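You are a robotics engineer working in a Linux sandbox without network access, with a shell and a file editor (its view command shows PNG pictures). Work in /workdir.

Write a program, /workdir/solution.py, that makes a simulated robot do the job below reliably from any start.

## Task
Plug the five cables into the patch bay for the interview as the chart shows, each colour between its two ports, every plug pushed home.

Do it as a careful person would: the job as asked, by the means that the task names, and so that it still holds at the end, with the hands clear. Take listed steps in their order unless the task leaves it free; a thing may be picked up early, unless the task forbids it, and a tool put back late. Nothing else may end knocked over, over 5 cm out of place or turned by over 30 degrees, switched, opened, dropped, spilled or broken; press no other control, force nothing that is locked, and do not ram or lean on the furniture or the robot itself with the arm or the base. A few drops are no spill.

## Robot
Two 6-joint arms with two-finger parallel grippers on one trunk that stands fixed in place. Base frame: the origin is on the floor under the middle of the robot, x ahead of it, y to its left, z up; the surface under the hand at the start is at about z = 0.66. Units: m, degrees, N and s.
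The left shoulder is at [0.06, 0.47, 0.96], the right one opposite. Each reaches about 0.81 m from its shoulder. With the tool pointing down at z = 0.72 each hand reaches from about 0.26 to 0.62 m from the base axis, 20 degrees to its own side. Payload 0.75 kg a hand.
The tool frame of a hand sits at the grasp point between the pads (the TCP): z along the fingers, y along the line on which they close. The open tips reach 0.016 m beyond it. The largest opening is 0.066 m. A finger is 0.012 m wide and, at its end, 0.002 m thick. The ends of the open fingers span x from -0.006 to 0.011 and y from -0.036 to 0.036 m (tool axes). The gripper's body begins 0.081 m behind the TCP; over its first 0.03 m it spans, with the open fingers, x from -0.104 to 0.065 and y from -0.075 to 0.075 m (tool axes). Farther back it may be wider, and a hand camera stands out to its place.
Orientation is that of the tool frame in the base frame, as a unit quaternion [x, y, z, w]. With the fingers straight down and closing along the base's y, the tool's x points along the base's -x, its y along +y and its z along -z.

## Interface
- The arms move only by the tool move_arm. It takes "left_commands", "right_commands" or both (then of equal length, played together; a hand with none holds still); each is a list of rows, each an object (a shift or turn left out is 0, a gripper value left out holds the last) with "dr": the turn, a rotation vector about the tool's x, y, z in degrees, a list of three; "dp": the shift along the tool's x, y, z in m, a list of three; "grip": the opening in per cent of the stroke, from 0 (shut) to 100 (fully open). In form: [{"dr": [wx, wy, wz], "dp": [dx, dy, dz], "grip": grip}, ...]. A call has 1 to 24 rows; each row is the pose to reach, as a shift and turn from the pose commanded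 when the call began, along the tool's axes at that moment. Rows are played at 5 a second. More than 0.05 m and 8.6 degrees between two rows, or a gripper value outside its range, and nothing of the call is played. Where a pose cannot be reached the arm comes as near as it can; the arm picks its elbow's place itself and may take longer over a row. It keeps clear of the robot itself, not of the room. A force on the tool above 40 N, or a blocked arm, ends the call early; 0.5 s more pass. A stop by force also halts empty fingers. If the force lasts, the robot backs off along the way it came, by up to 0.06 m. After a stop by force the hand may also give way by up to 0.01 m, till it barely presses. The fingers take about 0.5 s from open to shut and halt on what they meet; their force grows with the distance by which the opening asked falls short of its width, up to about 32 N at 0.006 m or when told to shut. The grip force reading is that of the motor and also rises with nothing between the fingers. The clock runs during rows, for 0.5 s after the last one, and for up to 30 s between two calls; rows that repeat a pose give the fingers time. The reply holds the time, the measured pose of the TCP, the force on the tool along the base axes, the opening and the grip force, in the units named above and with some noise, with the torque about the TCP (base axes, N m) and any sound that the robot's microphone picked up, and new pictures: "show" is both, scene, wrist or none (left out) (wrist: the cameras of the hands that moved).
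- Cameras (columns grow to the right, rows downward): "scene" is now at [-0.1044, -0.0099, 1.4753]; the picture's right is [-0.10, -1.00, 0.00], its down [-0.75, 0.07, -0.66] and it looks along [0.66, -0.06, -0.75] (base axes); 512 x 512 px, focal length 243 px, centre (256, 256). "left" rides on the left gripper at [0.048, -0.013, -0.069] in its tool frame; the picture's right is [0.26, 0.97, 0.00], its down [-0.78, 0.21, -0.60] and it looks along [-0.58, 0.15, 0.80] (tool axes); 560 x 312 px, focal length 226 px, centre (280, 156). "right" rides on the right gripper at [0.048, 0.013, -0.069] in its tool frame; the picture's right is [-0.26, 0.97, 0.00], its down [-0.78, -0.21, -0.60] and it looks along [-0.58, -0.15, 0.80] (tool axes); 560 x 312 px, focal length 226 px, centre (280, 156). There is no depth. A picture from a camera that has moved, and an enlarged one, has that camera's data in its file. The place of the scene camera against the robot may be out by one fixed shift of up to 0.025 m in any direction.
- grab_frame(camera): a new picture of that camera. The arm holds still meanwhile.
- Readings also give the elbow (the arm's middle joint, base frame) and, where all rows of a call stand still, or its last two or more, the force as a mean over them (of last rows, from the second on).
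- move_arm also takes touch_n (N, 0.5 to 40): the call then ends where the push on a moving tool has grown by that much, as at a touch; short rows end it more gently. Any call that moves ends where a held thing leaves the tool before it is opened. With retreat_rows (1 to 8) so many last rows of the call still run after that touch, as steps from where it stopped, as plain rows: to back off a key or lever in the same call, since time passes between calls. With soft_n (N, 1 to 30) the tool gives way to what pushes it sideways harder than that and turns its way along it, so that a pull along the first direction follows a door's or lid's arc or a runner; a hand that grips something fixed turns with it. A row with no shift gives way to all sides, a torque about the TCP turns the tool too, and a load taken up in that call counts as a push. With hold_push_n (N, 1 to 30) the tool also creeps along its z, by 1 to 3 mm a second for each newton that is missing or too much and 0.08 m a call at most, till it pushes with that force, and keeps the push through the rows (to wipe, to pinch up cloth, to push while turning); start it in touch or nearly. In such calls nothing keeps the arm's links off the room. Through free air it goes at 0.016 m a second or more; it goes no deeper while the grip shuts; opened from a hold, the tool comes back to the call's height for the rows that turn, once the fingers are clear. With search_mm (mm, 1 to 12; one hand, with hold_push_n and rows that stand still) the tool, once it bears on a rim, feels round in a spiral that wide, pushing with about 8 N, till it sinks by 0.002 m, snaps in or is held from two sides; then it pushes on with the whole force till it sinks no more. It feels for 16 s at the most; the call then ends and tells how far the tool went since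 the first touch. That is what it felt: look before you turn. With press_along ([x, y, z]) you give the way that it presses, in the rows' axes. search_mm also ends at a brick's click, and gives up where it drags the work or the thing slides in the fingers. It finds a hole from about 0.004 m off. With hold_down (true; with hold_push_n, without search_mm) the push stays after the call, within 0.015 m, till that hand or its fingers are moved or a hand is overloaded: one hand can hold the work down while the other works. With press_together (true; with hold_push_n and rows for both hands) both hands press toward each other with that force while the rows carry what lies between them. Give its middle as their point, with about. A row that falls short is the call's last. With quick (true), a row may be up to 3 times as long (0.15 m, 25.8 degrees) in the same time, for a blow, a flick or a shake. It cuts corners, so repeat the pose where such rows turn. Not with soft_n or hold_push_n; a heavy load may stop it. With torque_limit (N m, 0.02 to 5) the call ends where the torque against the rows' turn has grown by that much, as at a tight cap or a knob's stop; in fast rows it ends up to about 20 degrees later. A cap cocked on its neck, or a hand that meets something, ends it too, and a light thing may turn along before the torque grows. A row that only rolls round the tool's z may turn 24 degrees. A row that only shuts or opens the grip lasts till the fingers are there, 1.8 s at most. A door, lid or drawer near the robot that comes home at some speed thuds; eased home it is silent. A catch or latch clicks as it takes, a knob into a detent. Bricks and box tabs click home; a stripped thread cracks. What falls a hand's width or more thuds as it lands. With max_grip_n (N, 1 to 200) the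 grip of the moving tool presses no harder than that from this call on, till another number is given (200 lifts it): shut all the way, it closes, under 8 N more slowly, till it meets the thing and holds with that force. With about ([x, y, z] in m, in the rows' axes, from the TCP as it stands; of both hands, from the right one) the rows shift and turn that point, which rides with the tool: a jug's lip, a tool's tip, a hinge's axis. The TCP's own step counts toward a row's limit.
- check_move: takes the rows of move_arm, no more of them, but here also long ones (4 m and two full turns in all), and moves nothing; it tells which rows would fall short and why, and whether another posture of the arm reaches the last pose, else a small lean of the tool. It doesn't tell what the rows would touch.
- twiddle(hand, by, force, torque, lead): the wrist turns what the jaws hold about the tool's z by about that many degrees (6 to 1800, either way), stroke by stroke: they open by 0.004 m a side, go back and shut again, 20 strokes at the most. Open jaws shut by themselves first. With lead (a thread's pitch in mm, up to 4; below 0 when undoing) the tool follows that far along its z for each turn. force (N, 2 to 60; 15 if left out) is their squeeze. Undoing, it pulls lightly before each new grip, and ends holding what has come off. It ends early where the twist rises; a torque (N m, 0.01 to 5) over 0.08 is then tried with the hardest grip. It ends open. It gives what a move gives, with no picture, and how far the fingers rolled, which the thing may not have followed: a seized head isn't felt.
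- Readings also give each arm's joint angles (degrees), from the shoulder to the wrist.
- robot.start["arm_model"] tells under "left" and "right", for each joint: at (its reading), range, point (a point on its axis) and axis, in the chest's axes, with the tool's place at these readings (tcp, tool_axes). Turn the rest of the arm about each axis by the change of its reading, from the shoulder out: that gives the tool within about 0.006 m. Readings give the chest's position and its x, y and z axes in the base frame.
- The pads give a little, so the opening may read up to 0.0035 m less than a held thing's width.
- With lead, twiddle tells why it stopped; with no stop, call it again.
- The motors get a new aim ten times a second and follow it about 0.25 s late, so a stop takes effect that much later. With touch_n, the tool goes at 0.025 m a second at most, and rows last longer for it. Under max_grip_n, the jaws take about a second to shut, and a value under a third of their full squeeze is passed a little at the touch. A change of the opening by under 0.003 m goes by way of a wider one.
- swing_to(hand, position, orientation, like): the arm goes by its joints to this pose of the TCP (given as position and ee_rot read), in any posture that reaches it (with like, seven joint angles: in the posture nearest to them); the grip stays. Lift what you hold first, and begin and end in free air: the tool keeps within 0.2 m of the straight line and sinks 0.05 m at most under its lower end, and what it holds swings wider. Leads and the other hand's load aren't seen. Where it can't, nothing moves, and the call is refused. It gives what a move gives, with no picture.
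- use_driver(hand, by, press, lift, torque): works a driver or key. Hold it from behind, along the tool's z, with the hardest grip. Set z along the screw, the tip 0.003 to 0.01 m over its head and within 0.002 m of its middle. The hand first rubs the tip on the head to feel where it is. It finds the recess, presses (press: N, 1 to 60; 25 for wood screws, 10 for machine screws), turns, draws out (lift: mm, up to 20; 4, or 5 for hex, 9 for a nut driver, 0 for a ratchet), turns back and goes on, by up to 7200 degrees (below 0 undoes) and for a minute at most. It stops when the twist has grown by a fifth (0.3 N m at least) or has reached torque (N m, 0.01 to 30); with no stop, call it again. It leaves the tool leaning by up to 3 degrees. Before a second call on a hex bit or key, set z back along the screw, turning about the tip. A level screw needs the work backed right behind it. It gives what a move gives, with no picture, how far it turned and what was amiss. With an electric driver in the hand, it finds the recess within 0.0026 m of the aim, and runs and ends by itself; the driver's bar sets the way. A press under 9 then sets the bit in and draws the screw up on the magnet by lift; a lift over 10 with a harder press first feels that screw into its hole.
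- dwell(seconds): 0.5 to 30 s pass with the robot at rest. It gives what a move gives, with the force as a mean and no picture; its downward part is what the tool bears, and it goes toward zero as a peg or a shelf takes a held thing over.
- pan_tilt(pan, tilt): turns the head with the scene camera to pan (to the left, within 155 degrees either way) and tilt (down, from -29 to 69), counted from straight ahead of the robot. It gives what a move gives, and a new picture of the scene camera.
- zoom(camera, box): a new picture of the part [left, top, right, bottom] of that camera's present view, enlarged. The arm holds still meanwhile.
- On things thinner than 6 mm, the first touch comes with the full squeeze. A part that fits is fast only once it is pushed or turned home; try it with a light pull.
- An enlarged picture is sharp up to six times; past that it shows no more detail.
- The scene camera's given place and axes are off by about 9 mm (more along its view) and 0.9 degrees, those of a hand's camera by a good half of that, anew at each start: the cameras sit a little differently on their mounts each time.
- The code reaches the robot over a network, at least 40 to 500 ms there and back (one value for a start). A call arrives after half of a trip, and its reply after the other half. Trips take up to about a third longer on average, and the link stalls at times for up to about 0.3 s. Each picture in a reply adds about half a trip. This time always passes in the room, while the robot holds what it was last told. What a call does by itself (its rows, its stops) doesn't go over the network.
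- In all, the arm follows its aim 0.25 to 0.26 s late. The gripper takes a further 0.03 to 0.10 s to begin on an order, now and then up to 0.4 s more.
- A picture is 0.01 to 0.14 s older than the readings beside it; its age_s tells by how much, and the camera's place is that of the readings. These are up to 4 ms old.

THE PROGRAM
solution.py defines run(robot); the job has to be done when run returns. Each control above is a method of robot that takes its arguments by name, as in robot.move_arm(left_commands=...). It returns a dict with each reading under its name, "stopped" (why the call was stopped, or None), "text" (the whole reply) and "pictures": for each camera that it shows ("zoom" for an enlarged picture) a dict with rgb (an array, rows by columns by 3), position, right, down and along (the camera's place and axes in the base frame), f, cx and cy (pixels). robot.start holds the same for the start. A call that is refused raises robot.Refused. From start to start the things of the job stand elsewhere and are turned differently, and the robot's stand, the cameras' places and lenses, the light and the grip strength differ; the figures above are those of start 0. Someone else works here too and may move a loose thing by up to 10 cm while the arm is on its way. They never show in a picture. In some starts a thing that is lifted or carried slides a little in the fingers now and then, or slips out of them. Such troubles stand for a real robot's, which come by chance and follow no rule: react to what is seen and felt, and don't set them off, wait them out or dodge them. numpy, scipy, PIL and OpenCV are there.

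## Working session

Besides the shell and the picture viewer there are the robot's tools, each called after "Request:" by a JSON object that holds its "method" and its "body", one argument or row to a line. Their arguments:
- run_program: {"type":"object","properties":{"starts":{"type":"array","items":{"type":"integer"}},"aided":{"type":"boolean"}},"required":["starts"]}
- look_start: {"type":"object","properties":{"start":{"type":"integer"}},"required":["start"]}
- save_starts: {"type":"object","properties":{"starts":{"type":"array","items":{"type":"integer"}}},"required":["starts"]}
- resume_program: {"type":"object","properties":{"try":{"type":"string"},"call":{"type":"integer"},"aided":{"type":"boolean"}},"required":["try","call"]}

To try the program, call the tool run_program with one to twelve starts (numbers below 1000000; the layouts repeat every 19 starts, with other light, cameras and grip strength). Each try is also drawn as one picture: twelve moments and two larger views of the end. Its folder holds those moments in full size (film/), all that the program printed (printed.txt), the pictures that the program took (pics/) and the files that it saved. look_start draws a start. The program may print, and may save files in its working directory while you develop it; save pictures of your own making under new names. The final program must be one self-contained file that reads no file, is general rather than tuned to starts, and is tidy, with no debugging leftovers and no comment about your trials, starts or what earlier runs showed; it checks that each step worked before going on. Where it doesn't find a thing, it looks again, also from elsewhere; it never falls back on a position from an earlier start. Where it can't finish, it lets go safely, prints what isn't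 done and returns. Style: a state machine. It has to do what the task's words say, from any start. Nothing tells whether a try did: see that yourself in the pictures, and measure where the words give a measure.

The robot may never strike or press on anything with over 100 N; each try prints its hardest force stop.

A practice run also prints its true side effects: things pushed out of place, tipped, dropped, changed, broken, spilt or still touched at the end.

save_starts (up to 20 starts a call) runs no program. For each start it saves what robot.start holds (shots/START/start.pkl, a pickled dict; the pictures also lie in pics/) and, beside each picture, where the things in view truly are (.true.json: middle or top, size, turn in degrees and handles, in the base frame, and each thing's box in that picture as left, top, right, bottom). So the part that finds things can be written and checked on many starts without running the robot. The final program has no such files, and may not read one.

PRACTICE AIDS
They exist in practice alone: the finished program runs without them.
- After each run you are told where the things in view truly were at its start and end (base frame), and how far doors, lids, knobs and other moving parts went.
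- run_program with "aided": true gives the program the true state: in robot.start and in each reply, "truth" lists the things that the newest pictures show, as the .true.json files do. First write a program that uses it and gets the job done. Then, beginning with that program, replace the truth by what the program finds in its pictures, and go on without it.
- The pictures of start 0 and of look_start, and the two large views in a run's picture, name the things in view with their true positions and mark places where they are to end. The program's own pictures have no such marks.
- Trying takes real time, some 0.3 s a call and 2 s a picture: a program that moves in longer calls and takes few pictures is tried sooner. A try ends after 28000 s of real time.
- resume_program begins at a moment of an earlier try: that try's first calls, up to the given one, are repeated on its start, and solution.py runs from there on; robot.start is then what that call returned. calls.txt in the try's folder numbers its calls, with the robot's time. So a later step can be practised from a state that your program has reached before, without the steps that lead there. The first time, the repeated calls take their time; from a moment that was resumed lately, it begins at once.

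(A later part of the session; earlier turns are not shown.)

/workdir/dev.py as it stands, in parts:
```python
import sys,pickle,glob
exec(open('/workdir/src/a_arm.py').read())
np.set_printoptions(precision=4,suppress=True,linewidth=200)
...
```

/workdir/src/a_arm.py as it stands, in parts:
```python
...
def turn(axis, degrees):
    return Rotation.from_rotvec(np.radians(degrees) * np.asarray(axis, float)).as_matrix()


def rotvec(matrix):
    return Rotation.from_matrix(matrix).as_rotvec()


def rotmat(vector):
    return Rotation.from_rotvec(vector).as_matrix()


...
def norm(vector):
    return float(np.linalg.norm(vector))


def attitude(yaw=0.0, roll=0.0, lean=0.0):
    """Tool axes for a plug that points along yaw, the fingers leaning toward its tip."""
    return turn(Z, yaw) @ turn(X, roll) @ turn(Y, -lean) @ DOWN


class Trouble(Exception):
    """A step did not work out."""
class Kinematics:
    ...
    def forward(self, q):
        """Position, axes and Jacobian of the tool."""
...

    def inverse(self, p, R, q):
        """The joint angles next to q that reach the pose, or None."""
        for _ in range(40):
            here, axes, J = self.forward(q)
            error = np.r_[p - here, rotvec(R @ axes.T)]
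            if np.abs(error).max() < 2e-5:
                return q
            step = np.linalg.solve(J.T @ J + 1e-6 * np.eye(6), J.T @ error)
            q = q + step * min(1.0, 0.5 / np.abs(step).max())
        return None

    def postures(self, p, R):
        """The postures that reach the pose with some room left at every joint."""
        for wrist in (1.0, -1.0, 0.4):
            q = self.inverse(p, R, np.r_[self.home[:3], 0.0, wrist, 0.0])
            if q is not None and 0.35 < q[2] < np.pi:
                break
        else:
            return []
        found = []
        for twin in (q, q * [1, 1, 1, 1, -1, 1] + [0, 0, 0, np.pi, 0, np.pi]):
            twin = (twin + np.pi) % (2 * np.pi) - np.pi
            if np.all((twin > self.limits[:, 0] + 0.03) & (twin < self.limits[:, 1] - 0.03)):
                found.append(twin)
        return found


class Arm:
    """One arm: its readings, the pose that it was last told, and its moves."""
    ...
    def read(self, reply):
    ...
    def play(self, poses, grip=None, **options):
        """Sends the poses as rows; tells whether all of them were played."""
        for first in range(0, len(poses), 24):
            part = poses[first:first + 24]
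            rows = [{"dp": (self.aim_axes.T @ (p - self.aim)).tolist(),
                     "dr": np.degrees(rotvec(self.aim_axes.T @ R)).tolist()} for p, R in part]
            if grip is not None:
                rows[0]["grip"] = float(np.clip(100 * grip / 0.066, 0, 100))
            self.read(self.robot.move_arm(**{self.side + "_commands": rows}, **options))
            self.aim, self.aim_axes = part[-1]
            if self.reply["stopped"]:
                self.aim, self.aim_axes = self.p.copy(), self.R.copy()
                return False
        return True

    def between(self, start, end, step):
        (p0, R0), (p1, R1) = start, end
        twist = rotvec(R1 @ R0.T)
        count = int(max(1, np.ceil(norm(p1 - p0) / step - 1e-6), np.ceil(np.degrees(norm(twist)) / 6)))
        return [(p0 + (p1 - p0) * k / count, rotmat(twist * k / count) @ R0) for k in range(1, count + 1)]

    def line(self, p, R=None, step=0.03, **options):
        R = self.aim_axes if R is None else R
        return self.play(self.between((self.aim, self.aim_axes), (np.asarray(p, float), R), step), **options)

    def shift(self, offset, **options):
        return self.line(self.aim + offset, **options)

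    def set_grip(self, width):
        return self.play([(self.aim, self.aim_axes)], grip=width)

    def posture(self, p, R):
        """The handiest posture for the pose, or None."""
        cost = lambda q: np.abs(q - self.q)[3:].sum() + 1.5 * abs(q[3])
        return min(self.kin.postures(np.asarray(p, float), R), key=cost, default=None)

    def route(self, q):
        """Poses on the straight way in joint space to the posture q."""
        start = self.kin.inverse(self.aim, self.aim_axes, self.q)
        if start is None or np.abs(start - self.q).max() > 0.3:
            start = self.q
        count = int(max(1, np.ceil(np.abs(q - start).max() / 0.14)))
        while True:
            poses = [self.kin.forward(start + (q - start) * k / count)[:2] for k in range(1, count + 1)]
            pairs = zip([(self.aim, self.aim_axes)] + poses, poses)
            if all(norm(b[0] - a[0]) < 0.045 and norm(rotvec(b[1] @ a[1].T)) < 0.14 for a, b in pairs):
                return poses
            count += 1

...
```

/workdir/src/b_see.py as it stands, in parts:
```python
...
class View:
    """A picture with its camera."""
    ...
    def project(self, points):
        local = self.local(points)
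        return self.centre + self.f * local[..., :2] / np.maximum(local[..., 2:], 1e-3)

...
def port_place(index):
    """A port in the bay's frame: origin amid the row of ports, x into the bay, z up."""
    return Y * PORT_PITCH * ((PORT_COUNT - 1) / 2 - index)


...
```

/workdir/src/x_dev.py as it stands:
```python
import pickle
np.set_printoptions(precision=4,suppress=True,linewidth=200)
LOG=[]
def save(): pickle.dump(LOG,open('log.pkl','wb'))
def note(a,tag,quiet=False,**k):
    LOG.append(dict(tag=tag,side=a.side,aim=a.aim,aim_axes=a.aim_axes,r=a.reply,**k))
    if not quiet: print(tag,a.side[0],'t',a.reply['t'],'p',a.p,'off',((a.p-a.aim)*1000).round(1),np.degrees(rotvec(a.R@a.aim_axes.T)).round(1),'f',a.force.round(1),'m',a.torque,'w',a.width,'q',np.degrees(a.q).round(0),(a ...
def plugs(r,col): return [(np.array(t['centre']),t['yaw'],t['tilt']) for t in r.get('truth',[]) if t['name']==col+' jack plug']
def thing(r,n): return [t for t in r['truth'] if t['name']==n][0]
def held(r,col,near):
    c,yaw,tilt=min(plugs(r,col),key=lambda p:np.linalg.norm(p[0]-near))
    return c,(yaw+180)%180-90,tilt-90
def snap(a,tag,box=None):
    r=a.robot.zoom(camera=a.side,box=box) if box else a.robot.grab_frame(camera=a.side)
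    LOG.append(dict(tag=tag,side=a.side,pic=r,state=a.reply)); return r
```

View /workdir/m.png

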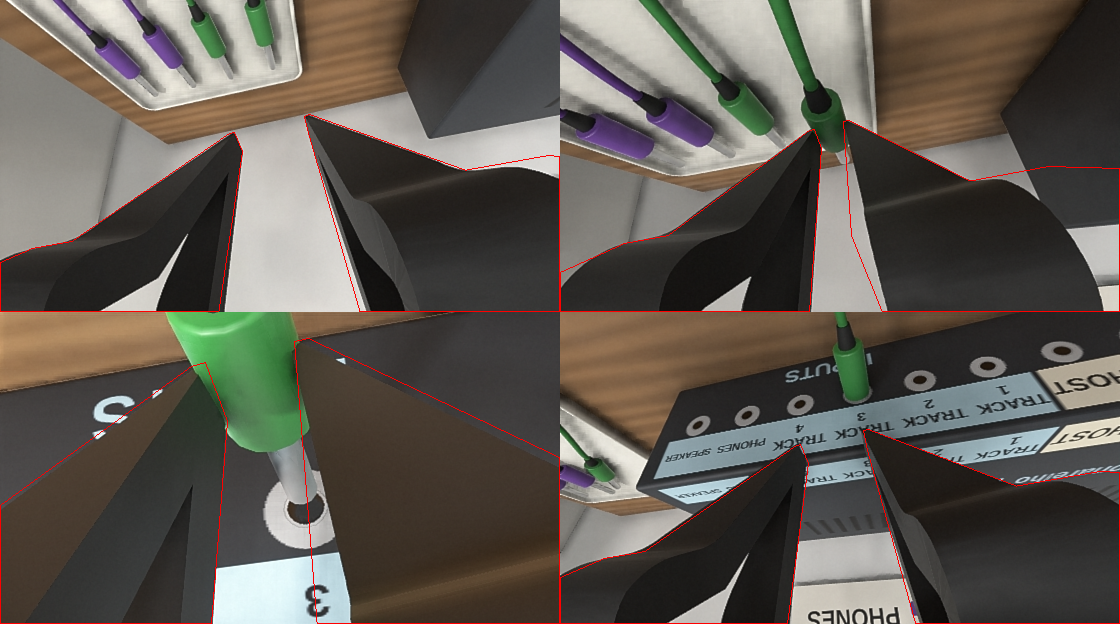

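```bash
cd /workdir/src; python3 - <<'E'
s=open('a_arm.py').read()
s=s.replace('''    def inverse(self, p, R, q):
        """The joint angles next to q that reach the pose, or None."""
        for _ in range(40):
            here, axes, J = self.forward(q)
            error = np.r_[p - here, rotvec(R @ axes.T)]
            if np.abs(error).max() < 2e-5:
                return q
            step = np.linalg.solve(J.T @ J + 1e-6 * np.eye(6), J.T @ error)
            q = q + step * min(1.0, 0.5 / np.abs(step).max())
        return None
''','''    def inverse(self, p, R, q, calm=0.0):
        """The joint angles next to q that reach the pose, or None.

        With calm, a nearly straight wrist gives up a little of the turn rather than spin the forearm.
        """
        first, forearm = q[3], np.eye(6)[3] * calm
        scale = np.array([10, 10, 10, 1, 1, 1, 1])
        for _ in range(50):
            here, axes, J = self.forward(q)
            error = scale * np.r_[p - here, rotvec(R @ axes.T), calm * (first - q[3])]
            J = scale[:, None] * np.vstack([J, forearm])
            step = np.linalg.solve(J.T @ J + 1e-6 * np.eye(6), J.T @ error)
            if np.abs(step).max() < 1e-4:
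                return q if norm(p - here) < 0.001 else None
            q = q + step * min(1.0, 0.5 / np.abs(step).max())
        return None
''')
s=s.replace('''            if self.reply["stopped"]:
''','''            if self.reply["stopped"] or "out of reach" in self.reply["text"]:
''')
i=s.index('    def route(')
s=s[:i]+'''    def aimed_posture(self):
        q = self.kin.inverse(self.aim, self.aim_axes, self.q, calm=0.02)
        return self.q if q is None else q

    def route(self, q, step):
        """Poses on the straight way in joint space to the posture q."""
        start = self.aimed_posture()
        count = int(max(1, np.ceil(np.abs(q - start).max() / 0.14)))
        while True:
            poses = [self.kin.forward(start + (q - start) * k / count)[:2] for k in range(1, count + 1)]
            pairs = zip([(self.aim, self.aim_axes)] + poses, poses)
            if count > 200 or all(norm(b[0] - a[0]) < step and norm(rotvec(b[1] @ a[1].T)) < 0.14 for a, b in pairs):
                return poses
            count += 1

    def travel(self, p, R, **options):
        """A long move, in whatever posture suits the goal."""
        q = self.posture(p, R)
        if q is None:
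            raise Trouble("a pose is out of reach")
        return self.play(self.route(q, 0.045), **options)

    def glide(self, p, R=None, step=0.03, **options):
        """A short move that keeps the posture."""
        q = self.kin.inverse(np.asarray(p, float), self.aim_axes if R is None else R, self.aimed_posture(), calm=0.08)
        if q is None:
            raise Trouble("a pose is out of reach")
        return self.play(self.route(q, step), **options)
'''
s=s.replace('''        for wrist in (1.0, -1.0, 0.4):
            q = self.inverse(p, R, np.r_[self.home[:3], 0.0, wrist, 0.0])
            if q is not None and 0.35 < q[2] < np.pi:
                break
        else:
            return []
        found = []
        for twin in (q, q * [1, 1, 1, 1, -1, 1] + [0, 0, 0, np.pi, 0, np.pi]):
            twin = (twin + np.pi) % (2 * np.pi) - np.pi
''','''        for wrist in (1.0, -1.0, 0.4):
            q = self.inverse(p, R, np.r_[self.home[:3], 0.0, wrist, 0.0], calm=0.02)
            if q is not None and 0.35 < q[2] < np.pi:
                break
        else:
            return []
        found = []
        for twin in (q, q * [1, 1, 1, 1, -1, 1] + [0, 0, 0, np.pi, 0, np.pi]):
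            twin = (twin + np.pi) % (2 * np.pi) - np.pi
''')
open('a_arm.py','w').write(s)
E
cat > e2.py <<'E'
K=np.array([60,150,150,25,60,8.])
def zoom_on(a,tag,point,times):
    v=View(a.robot.start['pictures'][a.side]); R0=Rotation.from_quat(a.robot.start[a.side+'_ee_rot']).as_matrix(); p0=np.array(a.robot.start[a.side+'_position'])
    u=v.project(p0+R0@(a.R.T@(point-a.p))); h=np.array([280,156])/times; u=np.clip(u,h,[560,312]-h)
    return snap(a,tag,[int(x) for x in np.r_[u-h,u+h]])
def both(a,tag):
    snap(a,tag); zoom_on(a,tag+'z',a.p+a.R@[0.002,0,0.010],2.6)
def align(a,col,hole,gap=0.004):
    for i in range(6):
        a.shift([0.02,0,0],step=0.005); c,yw,tl=held(a.reply,col,a.p)
        tip=c+0.035*np.array([1,np.radians(yw),np.radians(tl)]); e=hole-[gap,0,0]-tip
        note(a,'al',True); print('   al',c,yw,tl,'err',(e*1000).round(1))
        if i==5 or (np.abs(e[1:]).max()<0.0007 and abs(e[0])<0.002 and abs(yw)<2 and abs(tl)<2): break
        a.line(a.aim+e-[0.02,0,0]+0.045*np.array([0,np.radians(yw),np.radians(tl)]),turn(Z,-yw)@turn(Y,tl)@a.aim_axes)
def fetch(a,robot,col,lean):
    c=np.array(thing(robot.start,col+' patch cable')['centre'])+[0.14,0,0]
    a.glide([a.aim[0],a.aim[1],max(a.aim[2],0.82)])
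    R=attitude(0,0,lean); a.travel(c+[-0.08,0,0.15],R,grip=0.028); r=snap(a,'high')
    c,yaw,_=min(plugs(r,col),key=lambda p:abs(p[0][1])); yaw=(yaw+180)%180-90; ax=turn(Z,yaw)@X
    R=attitude(yaw,0,lean); g=c-0.010*ax-R[:,2]*0.011
    a.travel(g-R[:,2]*0.07,R); note(a,'hover'); snap(a,'hover'); zoom_on(a,'hoverz',c-0.01*ax,2.6)
    a.glide(g-R[:,2]*0.03,R); note(a,'near'); snap(a,'near'); zoom_on(a,'nearz',c-0.01*ax,2.6)
    a.glide(g-[0,0,0.002],R,step=0.008); note(a,'down')
    a.set_grip(0); note(a,'grip'); print(held(a.reply,col,a.p))
    a.glide(a.aim+[0,0,0.09]); note(a,'lift'); both(a,'lift'); print(held(a.reply,col,a.p))
def micro(a):
    def rec(tag): note(a,tag,True); return (a.p-p0)*1000
    a.shift([-0.02,0,0]); a.shift([0.02,0,0],step=0.005); p0=a.p.copy(); rec('m0')
    for name,d in (('x',X),('z',Z),('y',Y),('-z',-Z),('x',X)):
        out=[]
        for i in range(7): a.shift(0.001*d); out.append(rec('m'+name).round(1).tolist())
        print('micro',name,out)
def insert(a,col):
    p0,R0=a.p.copy(),a.R.copy(); off=a.aim-a.p; Ra=a.aim_axes.copy()
    def tell(tag):
        note(a,tag,True); print('  ',tag,((a.p-p0)*1000).round(1),np.degrees(rotvec(a.R@R0.T)).round(1),'f',a.force.round(0),held(a.reply,col,a.p),a.reply.get('heard',''))
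    def cmd(s,F,side=np.zeros(3)):
        J=a.kin.forward(a.q)[2]; d=J@(J.T@np.r_[F*X,0,0,0]/K)
        return p0+off+s*X+d[:3]+side,rotmat(d[3:])@Ra
    s=0
    for F in (0,0,1,2,3,4,4,6,6,8,8,10,12,14,16,18,20,22):
        s=(a.p-p0)[0]+0.003
        poses=a.between((a.aim,a.aim_axes),cmd(s,F),0.004)
        if s>0.014: poses+=[cmd(s,F,0.003*d) for d in (Y,Z,-Y,-Z,0*X)]
        a.play(poses); tell('F%d'%F)
        if 'heard' in a.reply: break
        if F==6 and s<0.011: a.line(p0+off-0.016*X,Ra); tell('missed'); return False
    both(a,'pushed')
    a.play(a.between((a.aim,a.aim_axes),cmd((a.p-p0)[0],0),0.01)); tell('eased'); both(a,'seated')
    a.set_grip(0.024); a.glide(a.aim-a.R[:,2]*0.05); tell('off'); snap(a,'off')
    return True
def job(a,robot,col,port,lean,roll,mic=False):
    bay=np.array(thing(robot.start,'patch bay')['centre']); hole=np.array([bay[0]-0.08,bay[1],0.705])+port_place(port)
    R=attitude(0,-a.sign*roll,lean)
    if a.posture(hole-[0.005,0,0],R) is None: print('skip',col); return
    print('=====',col,port); fetch(a,robot,col,lean)
    a.glide([hole[0]-0.09,a.aim[1],0.79]); a.travel(hole+[-0.075,0,0.06],R); note(a,'raised'); both(a,'raised')
    if mic: micro(a)
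    a.line(hole+[-0.08,0,0.008]); note(a,'low')
    for k in range(3):
        align(a,col,hole); both(a,'pre')
        if insert(a,col): break
    else: a.set_grip(0.03)
def run(robot):
    try: go(robot)
    finally: save(); print('\n'*30+' '*1500)
def go(robot):
    LOG.append(dict(start=robot.start))
    L,R=Arm(robot,'left'),Arm(robot,'right')
    for a in (L,R):
        a.travel([0.50,a.sign*0.36,0.98],attitude(0,0,55)); note(a,'cal'); snap(a,'cal'); a.set_grip(0.028); snap(a,'cal')
    job(R,robot,'green',8,30,0,True); job(R,robot,'purple',10,38,0)
    R.glide(R.aim+[0,0,0.06]); R.travel([0.45,-0.36,0.9],attitude(0,0,30))
    job(L,robot,'yellow',3,34,15); job(L,robot,'blue',4,34,20)
E
cat a_arm.py b_see.py x_dev.py e2.py > ../solution.py
```

```text
(no output)
```

Request:
{"method": "run_program", "body": {
  "starts": [11,22,25],
  "aided": true
}}

```text
start 11: the program crashed; ended at 183 s after 203 calls; force stops 0; side effects: none; picture: runs/010_start11/film.png
truly, at the start (base frame, m): red patch cable middle [0.334, 0.484, 0.667]; red jack plug middle [0.48, 0.509, 0.671], turned -88.0 degrees; red jack plug middle [0.481, 0.469, 0.671], turned -88.0 degrees; blue patch cable middle [0.336, 0.406, 0.667]; blue jack plug middle [0.482, 0.431, 0.671], turned -88.0 degrees; blue jack plug middle [0.483, 0.391, 0.671], turned -88.0 degrees; yellow patch cable middle [0.339, 0.329, 0.667]; yellow jack plug middle [0.485, 0.353, 0.671], turned -88.0 degrees; yellow jack plug middle [0.486, 0.313, 0.671], turned -88.0 degrees; green patch cable middle [0.418, -0.341, 0.667]; purple patch cable middle [0.402, -0.417, 0.667]; purple jack plug middle [0.549, -0.428, 0.671], turned -102.0 degrees; purple jack plug middle [0.541, -0.468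, 0.671], turned -102.0 degrees; patch bay middle [0.515, -0.01, 0.704], turned -90.0 degrees; wide cable tray middle [0.373, 0.408, 0.666], turned -88.0 degrees; narrow cable tray middle [0.446, -0.387, 0.666], turned -102.0 degrees
truly, at the end (base frame, m): red patch cable middle [0.336, 0.503, 0.667]; red jack plug middle [0.481, 0.528, 0.672], turned -89.0 degrees; blue patch cable middle [0.338, 0.425, 0.667]; green patch cable middle [0.379, -0.248, 0.677]; green jack plug middle [0.43, -0.1, 0.705], turned -90.0 degrees; green jack plug middle [0.551, -0.386, 0.672], turned -124.0 degrees; purple patch cable middle [0.374, -0.32, 0.676]; purple jack plug middle [0.541, -0.465, 0.672], turned -127.0 degrees; narrow cable tray middle [0.449, -0.386, 0.666], turned -102.0 degrees; patch bay middle [0.515, -0.01, 0.704], turned -90.0 degrees; paperback book middle [0.428, -0.78, 0.927], turned -88.0 degrees; paperback book middle [0.428, -0.78, 0.954], turned -89.0 degrees; paperback book middle [0.428, -0.782, 0.94], turned -93.0 degrees; paperback book middle [0.428, -0.782, 0.967], turned -85.0 degrees
                                                                                                                                                                                                                                                                                                                                                                                                                                                                                                                                                                                                                                                                                                                                                                                                                                                                                                                                                                                                                                                                                                                                                                                                                                                                                                           
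Traceback (most recent call last):
  File "solution.py", line 451, in run
    try: go(robot)
         ~~^^^^^^^
  File "solution.py", line 460, in go
    job(L,robot,'yellow',3,34,15); job(L,robot,'blue',4,34,20)
    ~~~^^^^^^^^^^^^^^^^^^^^^^^^^^
  File "solution.py", line 448, in job
    if insert(a,col): break
       ~~~~~~^^^^^^^
  File "solution.py", line 431, in insert
    a.play(poses); tell('F%d'%F)
                   ~~~~^^^^^^^^^
  File "solution.py", line 422, in tell
    note(a,tag,True); print('  ',tag,((a.p-p0)*1000).round(1),np.degrees(rotvec(a.R@R0.T)).round(1),'f',a.force.round(0),held(a.reply,col,a.p),a.reply.get('heard',''))
                                                                                                                         ~~~~^^^^^^^^^^^^^^^^^
  File "solution.py", line 382, in held
    c,yaw,tilt=min(plugs(r,col),key=lambda p:np.linalg.norm(p[0]-near))
               ~~~^^^^^^^^^^^^^^^^^^^^^^^^^^^^^^^^^^^^^^^^^^^^^^^^^^^^^
ValueError: min() iterable argument is empty

start 22: the program ran to its end; ended at 215 s after 207 calls; force stops 4, the hardest at 43 N; side effects: none; picture: runs/010_start22/film.png
truly, at the start (base frame, m): red patch cable middle [0.347, 0.366, 0.667]; red jack plug middle [0.488, 0.41, 0.671], turned -81.0 degrees; red jack plug middle [0.495, 0.37, 0.671], turned -81.0 degrees; blue patch cable middle [0.36, 0.289, 0.667]; blue jack plug middle [0.501, 0.333, 0.671], turned -81.0 degrees; blue jack plug middle [0.508, 0.293, 0.671], turned -81.0 degrees; yellow patch cable middle [0.373, 0.212, 0.667]; yellow jack plug middle [0.514, 0.256, 0.671], turned -81.0 degrees; yellow jack plug middle [0.52, 0.216, 0.671], turned -81.0 degrees; green patch cable middle [0.456, -0.476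, 0.667]; green jack plug middle [0.598, -0.434, 0.671], turned -81.0 degrees; green jack plug middle [0.604, -0.474, 0.671], turned -81.0 degrees; purple patch cable middle [0.468, -0.553, 0.667]; purple jack plug middle [0.609, -0.511, 0.671], turned -81.0 degrees; purple jack plug middle [0.615, -0.551, 0.671], turned -81.0 degrees; patch bay middle [0.565, -0.11, 0.704], turned -90.0 degrees
truly, at the end (base frame, m): red patch cable middle [0.352, 0.36, 0.667]; blue patch cable middle [0.365, 0.284, 0.667]; yellow patch cable middle [0.379, 0.207, 0.667]; green patch cable middle [0.435, -0.358, 0.675]; green jack plug middle [0.517, -0.216, 0.705], turned -82.0 degrees; green jack plug middle [0.597, -0.477, 0.672], turned -116.0 degrees; purple patch cable middle [0.445, -0.429, 0.676]; purple jack plug middle [0.609, -0.551, 0.672], turned -118.0 degrees; patch bay middle [0.588, -0.115, 0.704], turned -82.0 degrees; narrow cable tray middle [0.498, -0.509, 0.666], turned -81.0 degrees; wide cable tray middle [0.401, 0.29, 0.666], turned -80.0 degrees
 [-0.3 -1.   1.6] f [ 0. -1. -1.] (array([0.527, 0.214, 0.671]), 11.0, 0) 
   F10 [60.8 27.1  7.3] [-0.4 -1.5  1.7] f [ 1. -2. -1.] (array([0.527, 0.214, 0.671]), 11.0, 0) 
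   F12 [67.8 31.3  7.7] [-0.6 -1.5  2.4] f [ 0. -0. -1.] (array([0.527, 0.214, 0.671]), 11.0, 0) 
   F14 [74.8 34.1 10.1] [-0.6 -1.6  2.6] f [-2.  2.  1.] (array([0.527, 0.214, 0.671]), 11.0, 0) 
   F16 [80.4 36.4 11.7] [-0.6 -2.3  2.7] f [ 2. -3. -1.] (array([0.527, 0.214, 0.671]), 11.0, 0) 
   F18 [87.1 40.3 11.9] [-0.8 -2.3  2.9] f [ 3. -5. -1.] (array([0.527, 0.214, 0.671]), 11.0, 0) 
   F20 [91.3 43.7 11.4] [-0.8 -2.1  3. ] f [ 2. -5. -2.] (array([0.527, 0.214, 0.671]), 11.0, 0) 
   F22 [96.4 46.5 13.1] [-0.6 -2.4  3.4] f [-1. -1. -0.] (array([0.527, 0.214, 0.671]), 11.0, 0) 
   eased [96.4 46.4 13.4] [-0.7 -2.5  3.3] f [ 0. -1. -1.] (array([0.527, 0.214, 0.671]), 11.0, 0) 
   off [70.6 60.  48.1] [-0.6 -2.3  3.6] f [ 3. -6. -3.] (array([0.527, 0.214, 0.671]), 11.0, 0) 
skip blue

start 25: the program ran to its end; ended at 419 s after 270 calls; force stops 1, the hardest at 40 N; side effects: none; picture: runs/010_start25/film.png
truly, at the start (base frame, m): red patch cable middle [0.412, 0.405, 0.667]; red jack plug middle [0.559, 0.42, 0.671], turned -92.0 degrees; red jack plug middle [0.558, 0.38, 0.671], turned -92.0 degrees; blue patch cable middle [0.41, 0.327, 0.667]; blue jack plug middle [0.557, 0.342, 0.671], turned -92.0 degrees; blue jack plug middle [0.555, 0.302, 0.671], turned -92.0 degrees; yellow patch cable middle [0.407, 0.249, 0.667]; yellow jack plug middle [0.554, 0.264, 0.671], turned -92.0 degrees; yellow jack plug middle [0.553, 0.224, 0.671], turned -92.0 degrees; green patch cable middle [0.406, -0.438, 0.667]; green jack plug middle [0.55, -0.405, 0.671], turned -85.0 degrees; green jack plug middle [0.554, -0.445, 0.671], turned -85.0 degrees; purple patch cable middle [0.413, -0.516, 0.667]; purple jack plug middle [0.557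, -0.482, 0.671], turned -85.0 degrees; purple jack plug middle [0.561, -0.522, 0.671], turned -85.0 degrees; patch bay middle [0.515, -0.06, 0.704], turned -90.0 degrees
truly, at the end (base frame, m): red patch cable middle [0.412, 0.405, 0.667]; blue patch cable middle [0.411, 0.325, 0.667]; yellow patch cable middle [0.407, 0.249, 0.667]; green patch cable middle [0.373, -0.301, 0.676]; green jack plug middle [0.431, -0.149, 0.705], turned -90.0 degrees; green jack plug middle [0.539, -0.443, 0.672], turned -121.0 degrees; purple patch cable middle [0.414, -0.516, 0.667]; purple jack plug middle [0.559, -0.482, 0.672], turned -82.0 degrees; purple jack plug middle [0.561, -0.522, 0.672], turned -85.0 degrees; patch bay middle [0.517, -0.06, 0.704], turned -91.0 degrees; narrow cable tray middle [0.446, -0.474, 0.666], turned -85.0 degrees; wide cable tray middle [0.446, 0.326, 0.666], turned -92.0 degrees
-0.4 -0.9  1.4] f [-2.  5.  2.] (array([0.556, 0.302, 0.672]), -2.0, 0) 
   F10 [60.5 20.9  6.8] [-0.5 -1.1  1. ] f [-6.  5.  1.] (array([0.556, 0.302, 0.672]), -2.0, 0) 
   F12 [60.3 18.7  8.6] [-0.8 -1.1  0.8] f [-5.  0.  0.] (array([0.556, 0.302, 0.672]), -2.0, 0) 
   F14 [60.2 17.6  9.9] [-0.8 -1.2  0.2] f [-10.   5.   1.] (array([0.556, 0.302, 0.672]), -2.0, 0) 
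   F16 [60.4 16.6 11.6] [-0.7 -1.2  0.1] f [-11.   4.   2.] (array([0.556, 0.302, 0.672]), -2.0, 0) 
   F18 [60.3 15.1 12.1] [-1.1 -1.2 -0. ] f [-12.  -0.   1.] (array([0.556, 0.302, 0.672]), -2.0, 0) 
   F20 [60.3 15.1 12. ] [-1.1 -1.3 -0.2] f [-18.   6.   2.] (array([0.556, 0.302, 0.672]), -2.0, 0) 
   F22 [60.1 14.8 11. ] [-1.1 -1.3 -0.2] f [ 2. -4. -2.] (array([0.556, 0.302, 0.672]), -2.0, 0) 
   eased [60.  15.  10.6] [-0.9 -1.5 -0.3] f [ 0. -1. -0.] (array([0.556, 0.302, 0.672]), -2.0, 0) 
   off [31.4 32.1 36.4] [-0.1 -0.8 -0.3] f [ 3. -8. -2.] (array([0.556, 0.302, 0.672]), -2.0, 0)
```

```bash
cd /workdir; grep -v '^\s*$' runs/010_start11/printed.txt | sed 's/array//g; s/  */ /g' | cut -c1-210 | head -100
```

```text
cal l t 3.0 p [0.5017 0.3583 0.9759] off [ 1.7 -1.7 -4.2] [-0.2 0.6 0. ] f [ 4. -1.5 -0.5] m [0.02 0.01 0.05] w 0.066 q [ 22. -1. 126. -79. 18. 92.] []
cal r t 7.6 p [ 0.4997 -0.357 0.9744] off [-0.3 3. -5.7] [ 0.5 0.9 -0.2] f [ 3.8 0.9 -0.1] m [-0.05 -0.01 -0.09] w 0.066 q [ 22. -1. 126. -78. 18. 91.] []
===== green 8
hover r t 12.6 p [ 0.5158 -0.338 0.7414] off [-0.8 3.5 0.2] [ 0.8 0.4 -0.1] f [-2.2 -1.7 1.6] m [0.07 0.03 0.02] w 0.028 q [ 23. 36. 110. -63. 18. 94.] []
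near r t 13.7 p [ 0.5328 -0.3404 0.7075] off [-3.4 5.2 1. ] [ 0.5 0.4 -0.1] f [-2.2 -0.6 1.8] m [-0.04 0.02 -0.08] w 0.028 q [ 22. 43. 105. -69. 17. 98.] []
down r t 15.2 p [ 0.5491 -0.341 0.6836] off [-1.8 7.8 5.1] [0.6 0.1 0.1] f [-9. -2. 13.1] m [-0.17 0.2 -0.11] w 0.0285 q [ 21. 48. 100. -71. 16. 100.] []
grip r t 16.2 p [ 0.5508 -0.3448 0.6837] off [-0.1 4. 5.2] [ 0.5 -0. 0. ] f [-7.7 -2. 12.5] m [-0.15 0.14 -0.09] w 0.0129 q [ 20. 49. 100. -71. 16. 100.] []
(([ 0.565, -0.36 , 0.673]), -16.0, 2)
lift r t 17.5 p [ 0.5485 -0.3448 0.7567] off [ -2.2 4. -11.7] [0.5 1. 0.5] f [ 2.4 0.6 -2. ] m [ 0.04 -0.03 -0.03] w 0.0128 q [ 20. 37. 104. -48. 20. 75.] []
(([ 0.562, -0.359, 0.745]), -15.0, 1)
raised r t 21.8 p [ 0.3594 -0.0992 0.7667] off [-0.6 0.8 1.7] [0.4 0.1 0.5] f [-1.8 -2.2 1.3] m [0.05 0.02 0.06] w 0.0128 q [ 62. 36. 104. -49. 35. 101.] []
micro x [[0.7, -0.5, 0.0], [1.7, 0.5, 0.9], [3.2, 0.3, 0.8], [3.9, 0.6, 0.8], [4.7, 1.0, 1.2], [5.2, 1.3, 1.4], [6.8, 0.2, 1.3]]
micro z [[7.3, 0.2, 1.4], [7.2, 0.2, 1.3], [7.1, 0.3, 1.3], [7.0, 0.3, 1.2], [6.9, 0.2, 1.2], [6.7, 0.0, 1.2], [6.7, -0.2, 1.3]]
micro y [[6.6, -0.6, 1.1], [7.3, 0.5, 2.4], [7.9, 1.1, 3.1], [8.0, 1.5, 3.4], [8.2, 3.6, 4.8], [8.3, 3.8, 4.9], [9.2, 5.5, 6.5]]
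micro -z [[9.1, 6.9, 7.1], [9.0, 6.9, 6.6], [8.8, 6.5, 5.2], [9.1, 6.4, 4.4], [9.2, 6.4, 3.9], [9.3, 6.4, 3.5], [9.2, 6.5, 1.7]]
micro x [[8.9, 6.4, 0.7], [9.0, 6.6, 0.7], [9.4, 7.2, 1.3], [9.9, 7.5, 1.6], [11.7, 7.4, 1.4], [12.2, 7.4, 1.2], [12.7, 7.4, 0.9]]
low r t 51.9 p [ 0.3588 -0.096 0.7192] off [3.8 4. 6.2] [ 0.7 -0.3 -0.3] f [0.1 0.3 0.5] m [-0.05 0. -0.1 ] w 0.0127 q [ 62. 43. 102. -56. 32. 110.] []
 al [ 0.392 -0.111 0.705] -2.0 2 err [ 4. 12.2 -1.2]
 al [ 0.395 -0.099 0.704] 0.0 0 err [ 1. -1. 1.]
 al [ 0.396 -0.101 0.703] 0.0 0 err [-0. 1. 2.]
 al [ 0.395 -0.1 0.704] 0.0 -1 err [1. 0. 1.6]
 al [ 0.397 -0.098 0.706] 0.0 1 err [-1. -2. -1.6]
 al [ 0.395 -0.101 0.705] 0.0 0 err [1. 1. 0.]
 F0 [ 3.2 -0.8 0.4] [ 0.1 -0.1 -0.2] f [-0. -2. 1.] (([ 0.398, -0.102, 0.705]), 0.0, 0) 
 F0 [5.8 0.9 2.2] [ 0.1 -0.1 0. ] f [-2. -2. 1.] (([ 0.401, -0.101, 0.707]), 0.0, 0) 
 F1 [6.6 1. 1.5] [ 0.1 -0.1 0. ] f [-3. -2. 1.] (([ 0.402, -0.1 , 0.706]), 0.0, 0) 
 F2 [7.8 0.8 0.8] [-0.1 -0. 0.4] f [-5. -2. -2.] (([ 0.403, -0.1 , 0.706]), 1.0, 0) 
 F3 [9.1 0.8 0.7] [ 0. -0.2 0.5] f [-4. -0. -3.] (([ 0.404, -0.1 , 0.706]), 1.0, 0) 
 F4 [13.6 0.8 0.6] [-0.1 -0.4 0.4] f [-5. -2. -3.] (([ 0.409, -0.1 , 0.706]), 1.0, 0) 
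 F4 [19.4 0.9 0.5] [ 0.3 -0.4 0.3] f [-4. -1. -1.] (([ 0.415, -0.1 , 0.705]), 1.0, -1) 
 F6 [23.8 1. 0.9] [ 0.1 -0.2 0.1] f [-10. -4. 1.] (([ 0.419, -0.1 , 0.705]), 0.0, -1) 
 F6 [27.3 1.4 0.5] [ 0.3 -0.4 -0.2] f [-10. -4. 1.] (([ 0.422, -0.1 , 0.705]), 0.0, -1) 
 F8 [33.5 0.9 0.5] [ 0.2 -0.5 0.1] f [-9. -0. -2.] (([ 0.428, -0.1 , 0.705]), 0.0, -1) 
 F8 [35.4 1.3 0.5] [ 0. -0.1 -0.1] f [-19. -9. 6.] (([ 0.43 , -0.1 , 0.705]), 0.0, -1) snap
 eased [35.2 1.7 0.4] [ 0.2 -0.4 -0.4] f [-3. -2. 6.] (([ 0.43 , -0.1 , 0.705]), 0.0, 0) 
 off [15.2 -1.8 38. ] [-0.1 0.1 -0.2] f [ 2. 2. -2.] (([ 0.43 , -0.1 , 0.705]), 0.0, 0) 
===== purple 10
hover r t 89.7 p [ 0.4905 -0.4106 0.7365] off [-0.8 4.9 0.7] [1.1 0.7 0.5] f [-2.3 -0.9 1.6] m [0.01 0.06 0.03] w 0.0277 q [ 15. 34. 125. 49. -20. -26.] []
near r t 90.9 p [ 0.514 -0.4144 0.7049] off [-1.5 6.2 0.6] [1.2 0.8 0.3] f [-2.2 0.3 2.4] m [ 0.09 0.13 -0.03] w 0.0277 q [ 13. 41. 119. 45. -20. -22.] []
down r t 92.5 p [ 0.5335 -0.4151 0.6849] off [-0.1 9.4 6.2] [ 1.1 -0. 0.5] f [-12.8 -0.4 19.4] m [-0.24 0.3 -0.2 ] w 0.0281 q [ 12. 46. 114. 42. -20. -20.] []
grip r t 93.4 p [ 0.5361 -0.4201 0.6848] off [2.5 4.4 6.1] [ 1. -0.3 0.1] f [-9.4 -1. 16.2] m [-0.11 0.15 0.01] w 0.0133 q [ 12. 46. 113. 42. -20. -21.] []
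(([ 0.551, -0.434, 0.672]), -14.0, 0)
lift r t 94.8 p [ 0.5317 -0.419 0.7594] off [-1.7 5.7 -9.1] [0.9 0.9 0.3] f [ 2.1 0.2 -3.2] m [-0.07 -0.05 0.01] w 0.0132 q [ 12. 33. 118. 64. -14. -44.] []
(([ 0.548, -0.43 , 0.746]), -13.0, 0)
raised r t 98.8 p [ 0.3591 -0.1702 0.7675] off [-0.8 1.7 2.5] [ 0.2 -0.1 0.2] f [-0.9 -1.4 -0.2] m [0.02 0.02 0.07] w 0.0132 q [ 60. 30. 121. 101. -32. -49.] []
low r t 100.0 p [ 0.3561 -0.1705 0.7171] off [1.1 1.5 4.1] [ 0.5 0. -0.3] f [-1.1 -1.4 1.9] m [ 0. -0.03 -0.02] w 0.0132 q [ 60. 39. 119. 90. -32. -36.] []
 al [ 0.394 -0.178 0.703] -2.0 0 err [2. 7.2 2. ]
 al [ 0.395 -0.174 0.703] 0.0 0 err [1. 2. 2.]
 al [ 0.396 -0.174 0.703] 0.0 0 err [-0. 2. 2.]
 al [ 0.396 -0.171 0.705] 0.0 0 err [-0. -1. 0.]
 al [ 0.396 -0.173 0.705] 0.0 0 err [-0. 1. 0.]
 al [ 0.396 -0.172 0.705] 0.0 0 err [-0. 0. 0.]
 F0 [3.6 1.4 1.3] [ 0.4 -0. 0. ] f [-1. -2. 1.] (([ 0.399, -0.17 , 0.707]), 0.0, 0) 
 F0 [4.7 1.9 1.7] [ 0.5 0. -0.1] f [-4. -4. 2.] (([ 0.4 , -0.169, 0.707]), 0.0, 0) 
 F1 [4.9 1.9 1.2] [0.4 0.3 0.2] f [-7. -5. 3.] (([ 0.401, -0.169, 0.706]), 0.0, -1) 
 F2 [4.9 2.1 0.9] [0.5 0.5 0. ] f [-10. -5. 3.] (([ 0.401, -0.169, 0.706]), 0.0, -1) 
 F3 [5. 2.3 0.8] [ 0.7 0.5 -0.2] f [-9. -4. 4.] (([ 0.401, -0.169, 0.706]), 0.0, -1) 
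 F4 [5.1 2.2 0.7] [ 0.6 0.5 -0.1] f [-12. -3. 1.] (([ 0.401, -0.169, 0.706]), 0.0, -1) 
 F4 [5.2 2.6 0.6] [ 1. 0.4 -0.5] f [-13. -4. 3.] (([ 0.401, -0.169, 0.706]), -1.0, -1) 
 F6 [5.3 2.3 0.5] [ 0.8 0.4 -0.2] f [-14. -6. 3.] (([ 0.401, -0.169, 0.706]), -1.0, -1) 
 missed [-13.3 1.2 -3.7] [ 0.1 0.3 -0.2] f [ 1. 3. -2.] (([ 0.382, -0.17 , 0.702]), -1.0, -1) 
 al [ 0.401 -0.17 0.706] 0.0 0 err [-5. -2. -1.]
 al [ 0.394 -0.173 0.704] 0.0 0 err [2. 1. 1.]
 al [ 0.398 -0.171 0.706] 0.0 0 err [-2. -1. -1.]
 al [ 0.394 -0.173 0.704] 0.0 0 err [2. 1. 1.]
 al [ 0.398 -0.172 0.706] 0.0 0 err [-2. 0. -1.]
 al [ 0.395 -0.171 0.706] 0.0 0 err [ 1. -1. -1.]
 F0 [4. 0.5 1.6] [ 0.1 -0.1 0. ] f [-1. -2. 2.] (([ 0.4 , -0.17 , 0.707]), 0.0, 0) 
 F0 [5.4 1. 0.9] [ 0.3 0. -0. ] f [-4. -3. 2.] (([ 0.401, -0.17 , 0.706]), 0.0, 0) 
 F1 [10.1 -1.3 0.2] [ 0.1 0.1 -0.3] f [-2. -2. 0.] (([ 0.405, -0.172, 0.705]), 0.0, 0) 
 F2 [13.6 -1.3 0.3] [ 0.1 0.1 -0.3] f [-3. -2. -0.] (([ 0.409, -0.172, 0.706]), 0.0, -1) 
 F3 [18.9 -1.2 0.4] [ 0.4 -0.1 -0.4] f [-5. -3. 1.] (([ 0.414, -0.172, 0.706]), -1.0, -1) 
 F4 [22.8 -1.2 0.1] [ 0.4 -0.1 -0.6] f [-9. -4. 2.] (([ 0.418, -0.172, 0.705]), -1.0, -1) 
 F4 [24.5 -1.3 -0.8] [ 0.2 0. -0.7] f [-11. -5. 4.] (([ 0.42 , -0.172, 0.705]), -1.0, 0) 
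 F6 [28.2 -1.2 -0.4] [ 0.1 0. -0.4] f [-10. -5. 1.] (([ 0.423, -0.172, 0.705]), -1.0, 0) 
 F6 [33.5 -1.3 -0.4] [-0.1 -0. -0.5] f [-10. -3. 2.] (([ 0.428, -0.172, 0.705]), -1.0, 0) 
 F8 [35.2 -1.3 -0.6] [ 0.2 0.2 -0.9] f [-22. -7. 7.] (([ 0.43 , -0.172, 0.705]), -1.0, 0) snap
 eased [35. -1.3 -0.7] [ 0. 0.1 -0.8] f [-4. -3. 7.] (([ 0.43 , -0.172, 0.705]), -1.0, 0) 
 off [ 7. -0.8 34.2] [-0.1 0.4 -0.3] f [ 1. 2. -3.] (([ 0.43 , -0.172, 0.705]), 0.0, 0) 
===== yellow 3
hover l t 159.4 p [0.4299 0.3105 0.7416] off [-0.9 -0.5 3.4] [-0.4 0.1 0.2] f [-1.9 0.5 2.6] m [-0.07 0.11 -0.01] w 0.028 q [ 32. 30. 130. -114. 20. 146.] []
near l t 160.6 p [0.4515 0.3098 0.7062] off [-1.6 -2. 1.2] [-0.3 0.2 0. ] f [-1.7 0.6 2.3] m [-0.03 0.08 0.02] w 0.028 q [ 30. 38. 124. -123. 21. 153.] []
down l t 162.1 p [0.468 0.3014 0.6836] off [ -1.9 -11. 5.5] [-0.4 -0.3 -1.1] f [-5.8 -1.5 6.1] m [ 0.1 -0.03 0.07] w 0.0276 q [ 30. 44. 119. -127. 21. 155.] []
grip l t 163.0 p [0.4693 0.3033 0.6826] off [-0.6 -9.1 4.5] [-1.5 -0.2 0.3] f [-5.9 -1. 7. ] m [ 0.01 -0.01 0.35] w 0.0036 q [ 29. 44. 119. -128. 21. 157.] []
(([0.487, 0.318, 0.672]), 3.0, 0)
lift l t 164.5 p [0.4701 0.3126 0.742 ] off [0. 0. 0.] [0. 0. 0.] f [-2.2 1.3 2.1] m [-0.06 0.02 -0.04] w 0.0 q [ 29. 33. 122. -106. 18. 133.] stopped in row 4 (left hand): the held thing left the tool; the com
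(([0.491, 0.341, 0.672]), 5.0, 0)
raised l t 168.0 p [0.3617 0.0851 0.7625] off [ 1.7 5.1 -2.5] [ 0.9 -0.5 -0.8] f [-2. 2.6 2.2] m [ 0.05 -0.06 0. ] w 0.0 q [ 61. 35. 110. -79. 24. 136.] []
low l t 169.1 p [0.3591 0.0855 0.7121] off [ 4.1 5.5 -0.9] [ 0.6 -0.5 -0.2] f [-1.2 2.2 2.5] m [-0.01 -0.07 0.1 ] w 0.0 q [ 62. 44. 108. -93. 23. 153.] []
 al [0.491 0.341 0.672] 5.0 0 err [ -95. -264.1 33. ]
 al [0.491 0.341 0.672] 5.0 0 err [ -95. -264.1 33. ]
 al [0.491 0.341 0.672] 5.0 0 err [ -95. -264.1 33. ]
 al [0.491 0.341 0.672] 5.0 0 err [ -95. -264.1 33. ]
 al [0.491 0.341 0.672] 5.0 0 err [ -95. -264.1 33. ]
 al [0.491 0.341 0.672] 5.0 0 err [ -95. -264.1 33. ]
Traceback (most recent call last):
```

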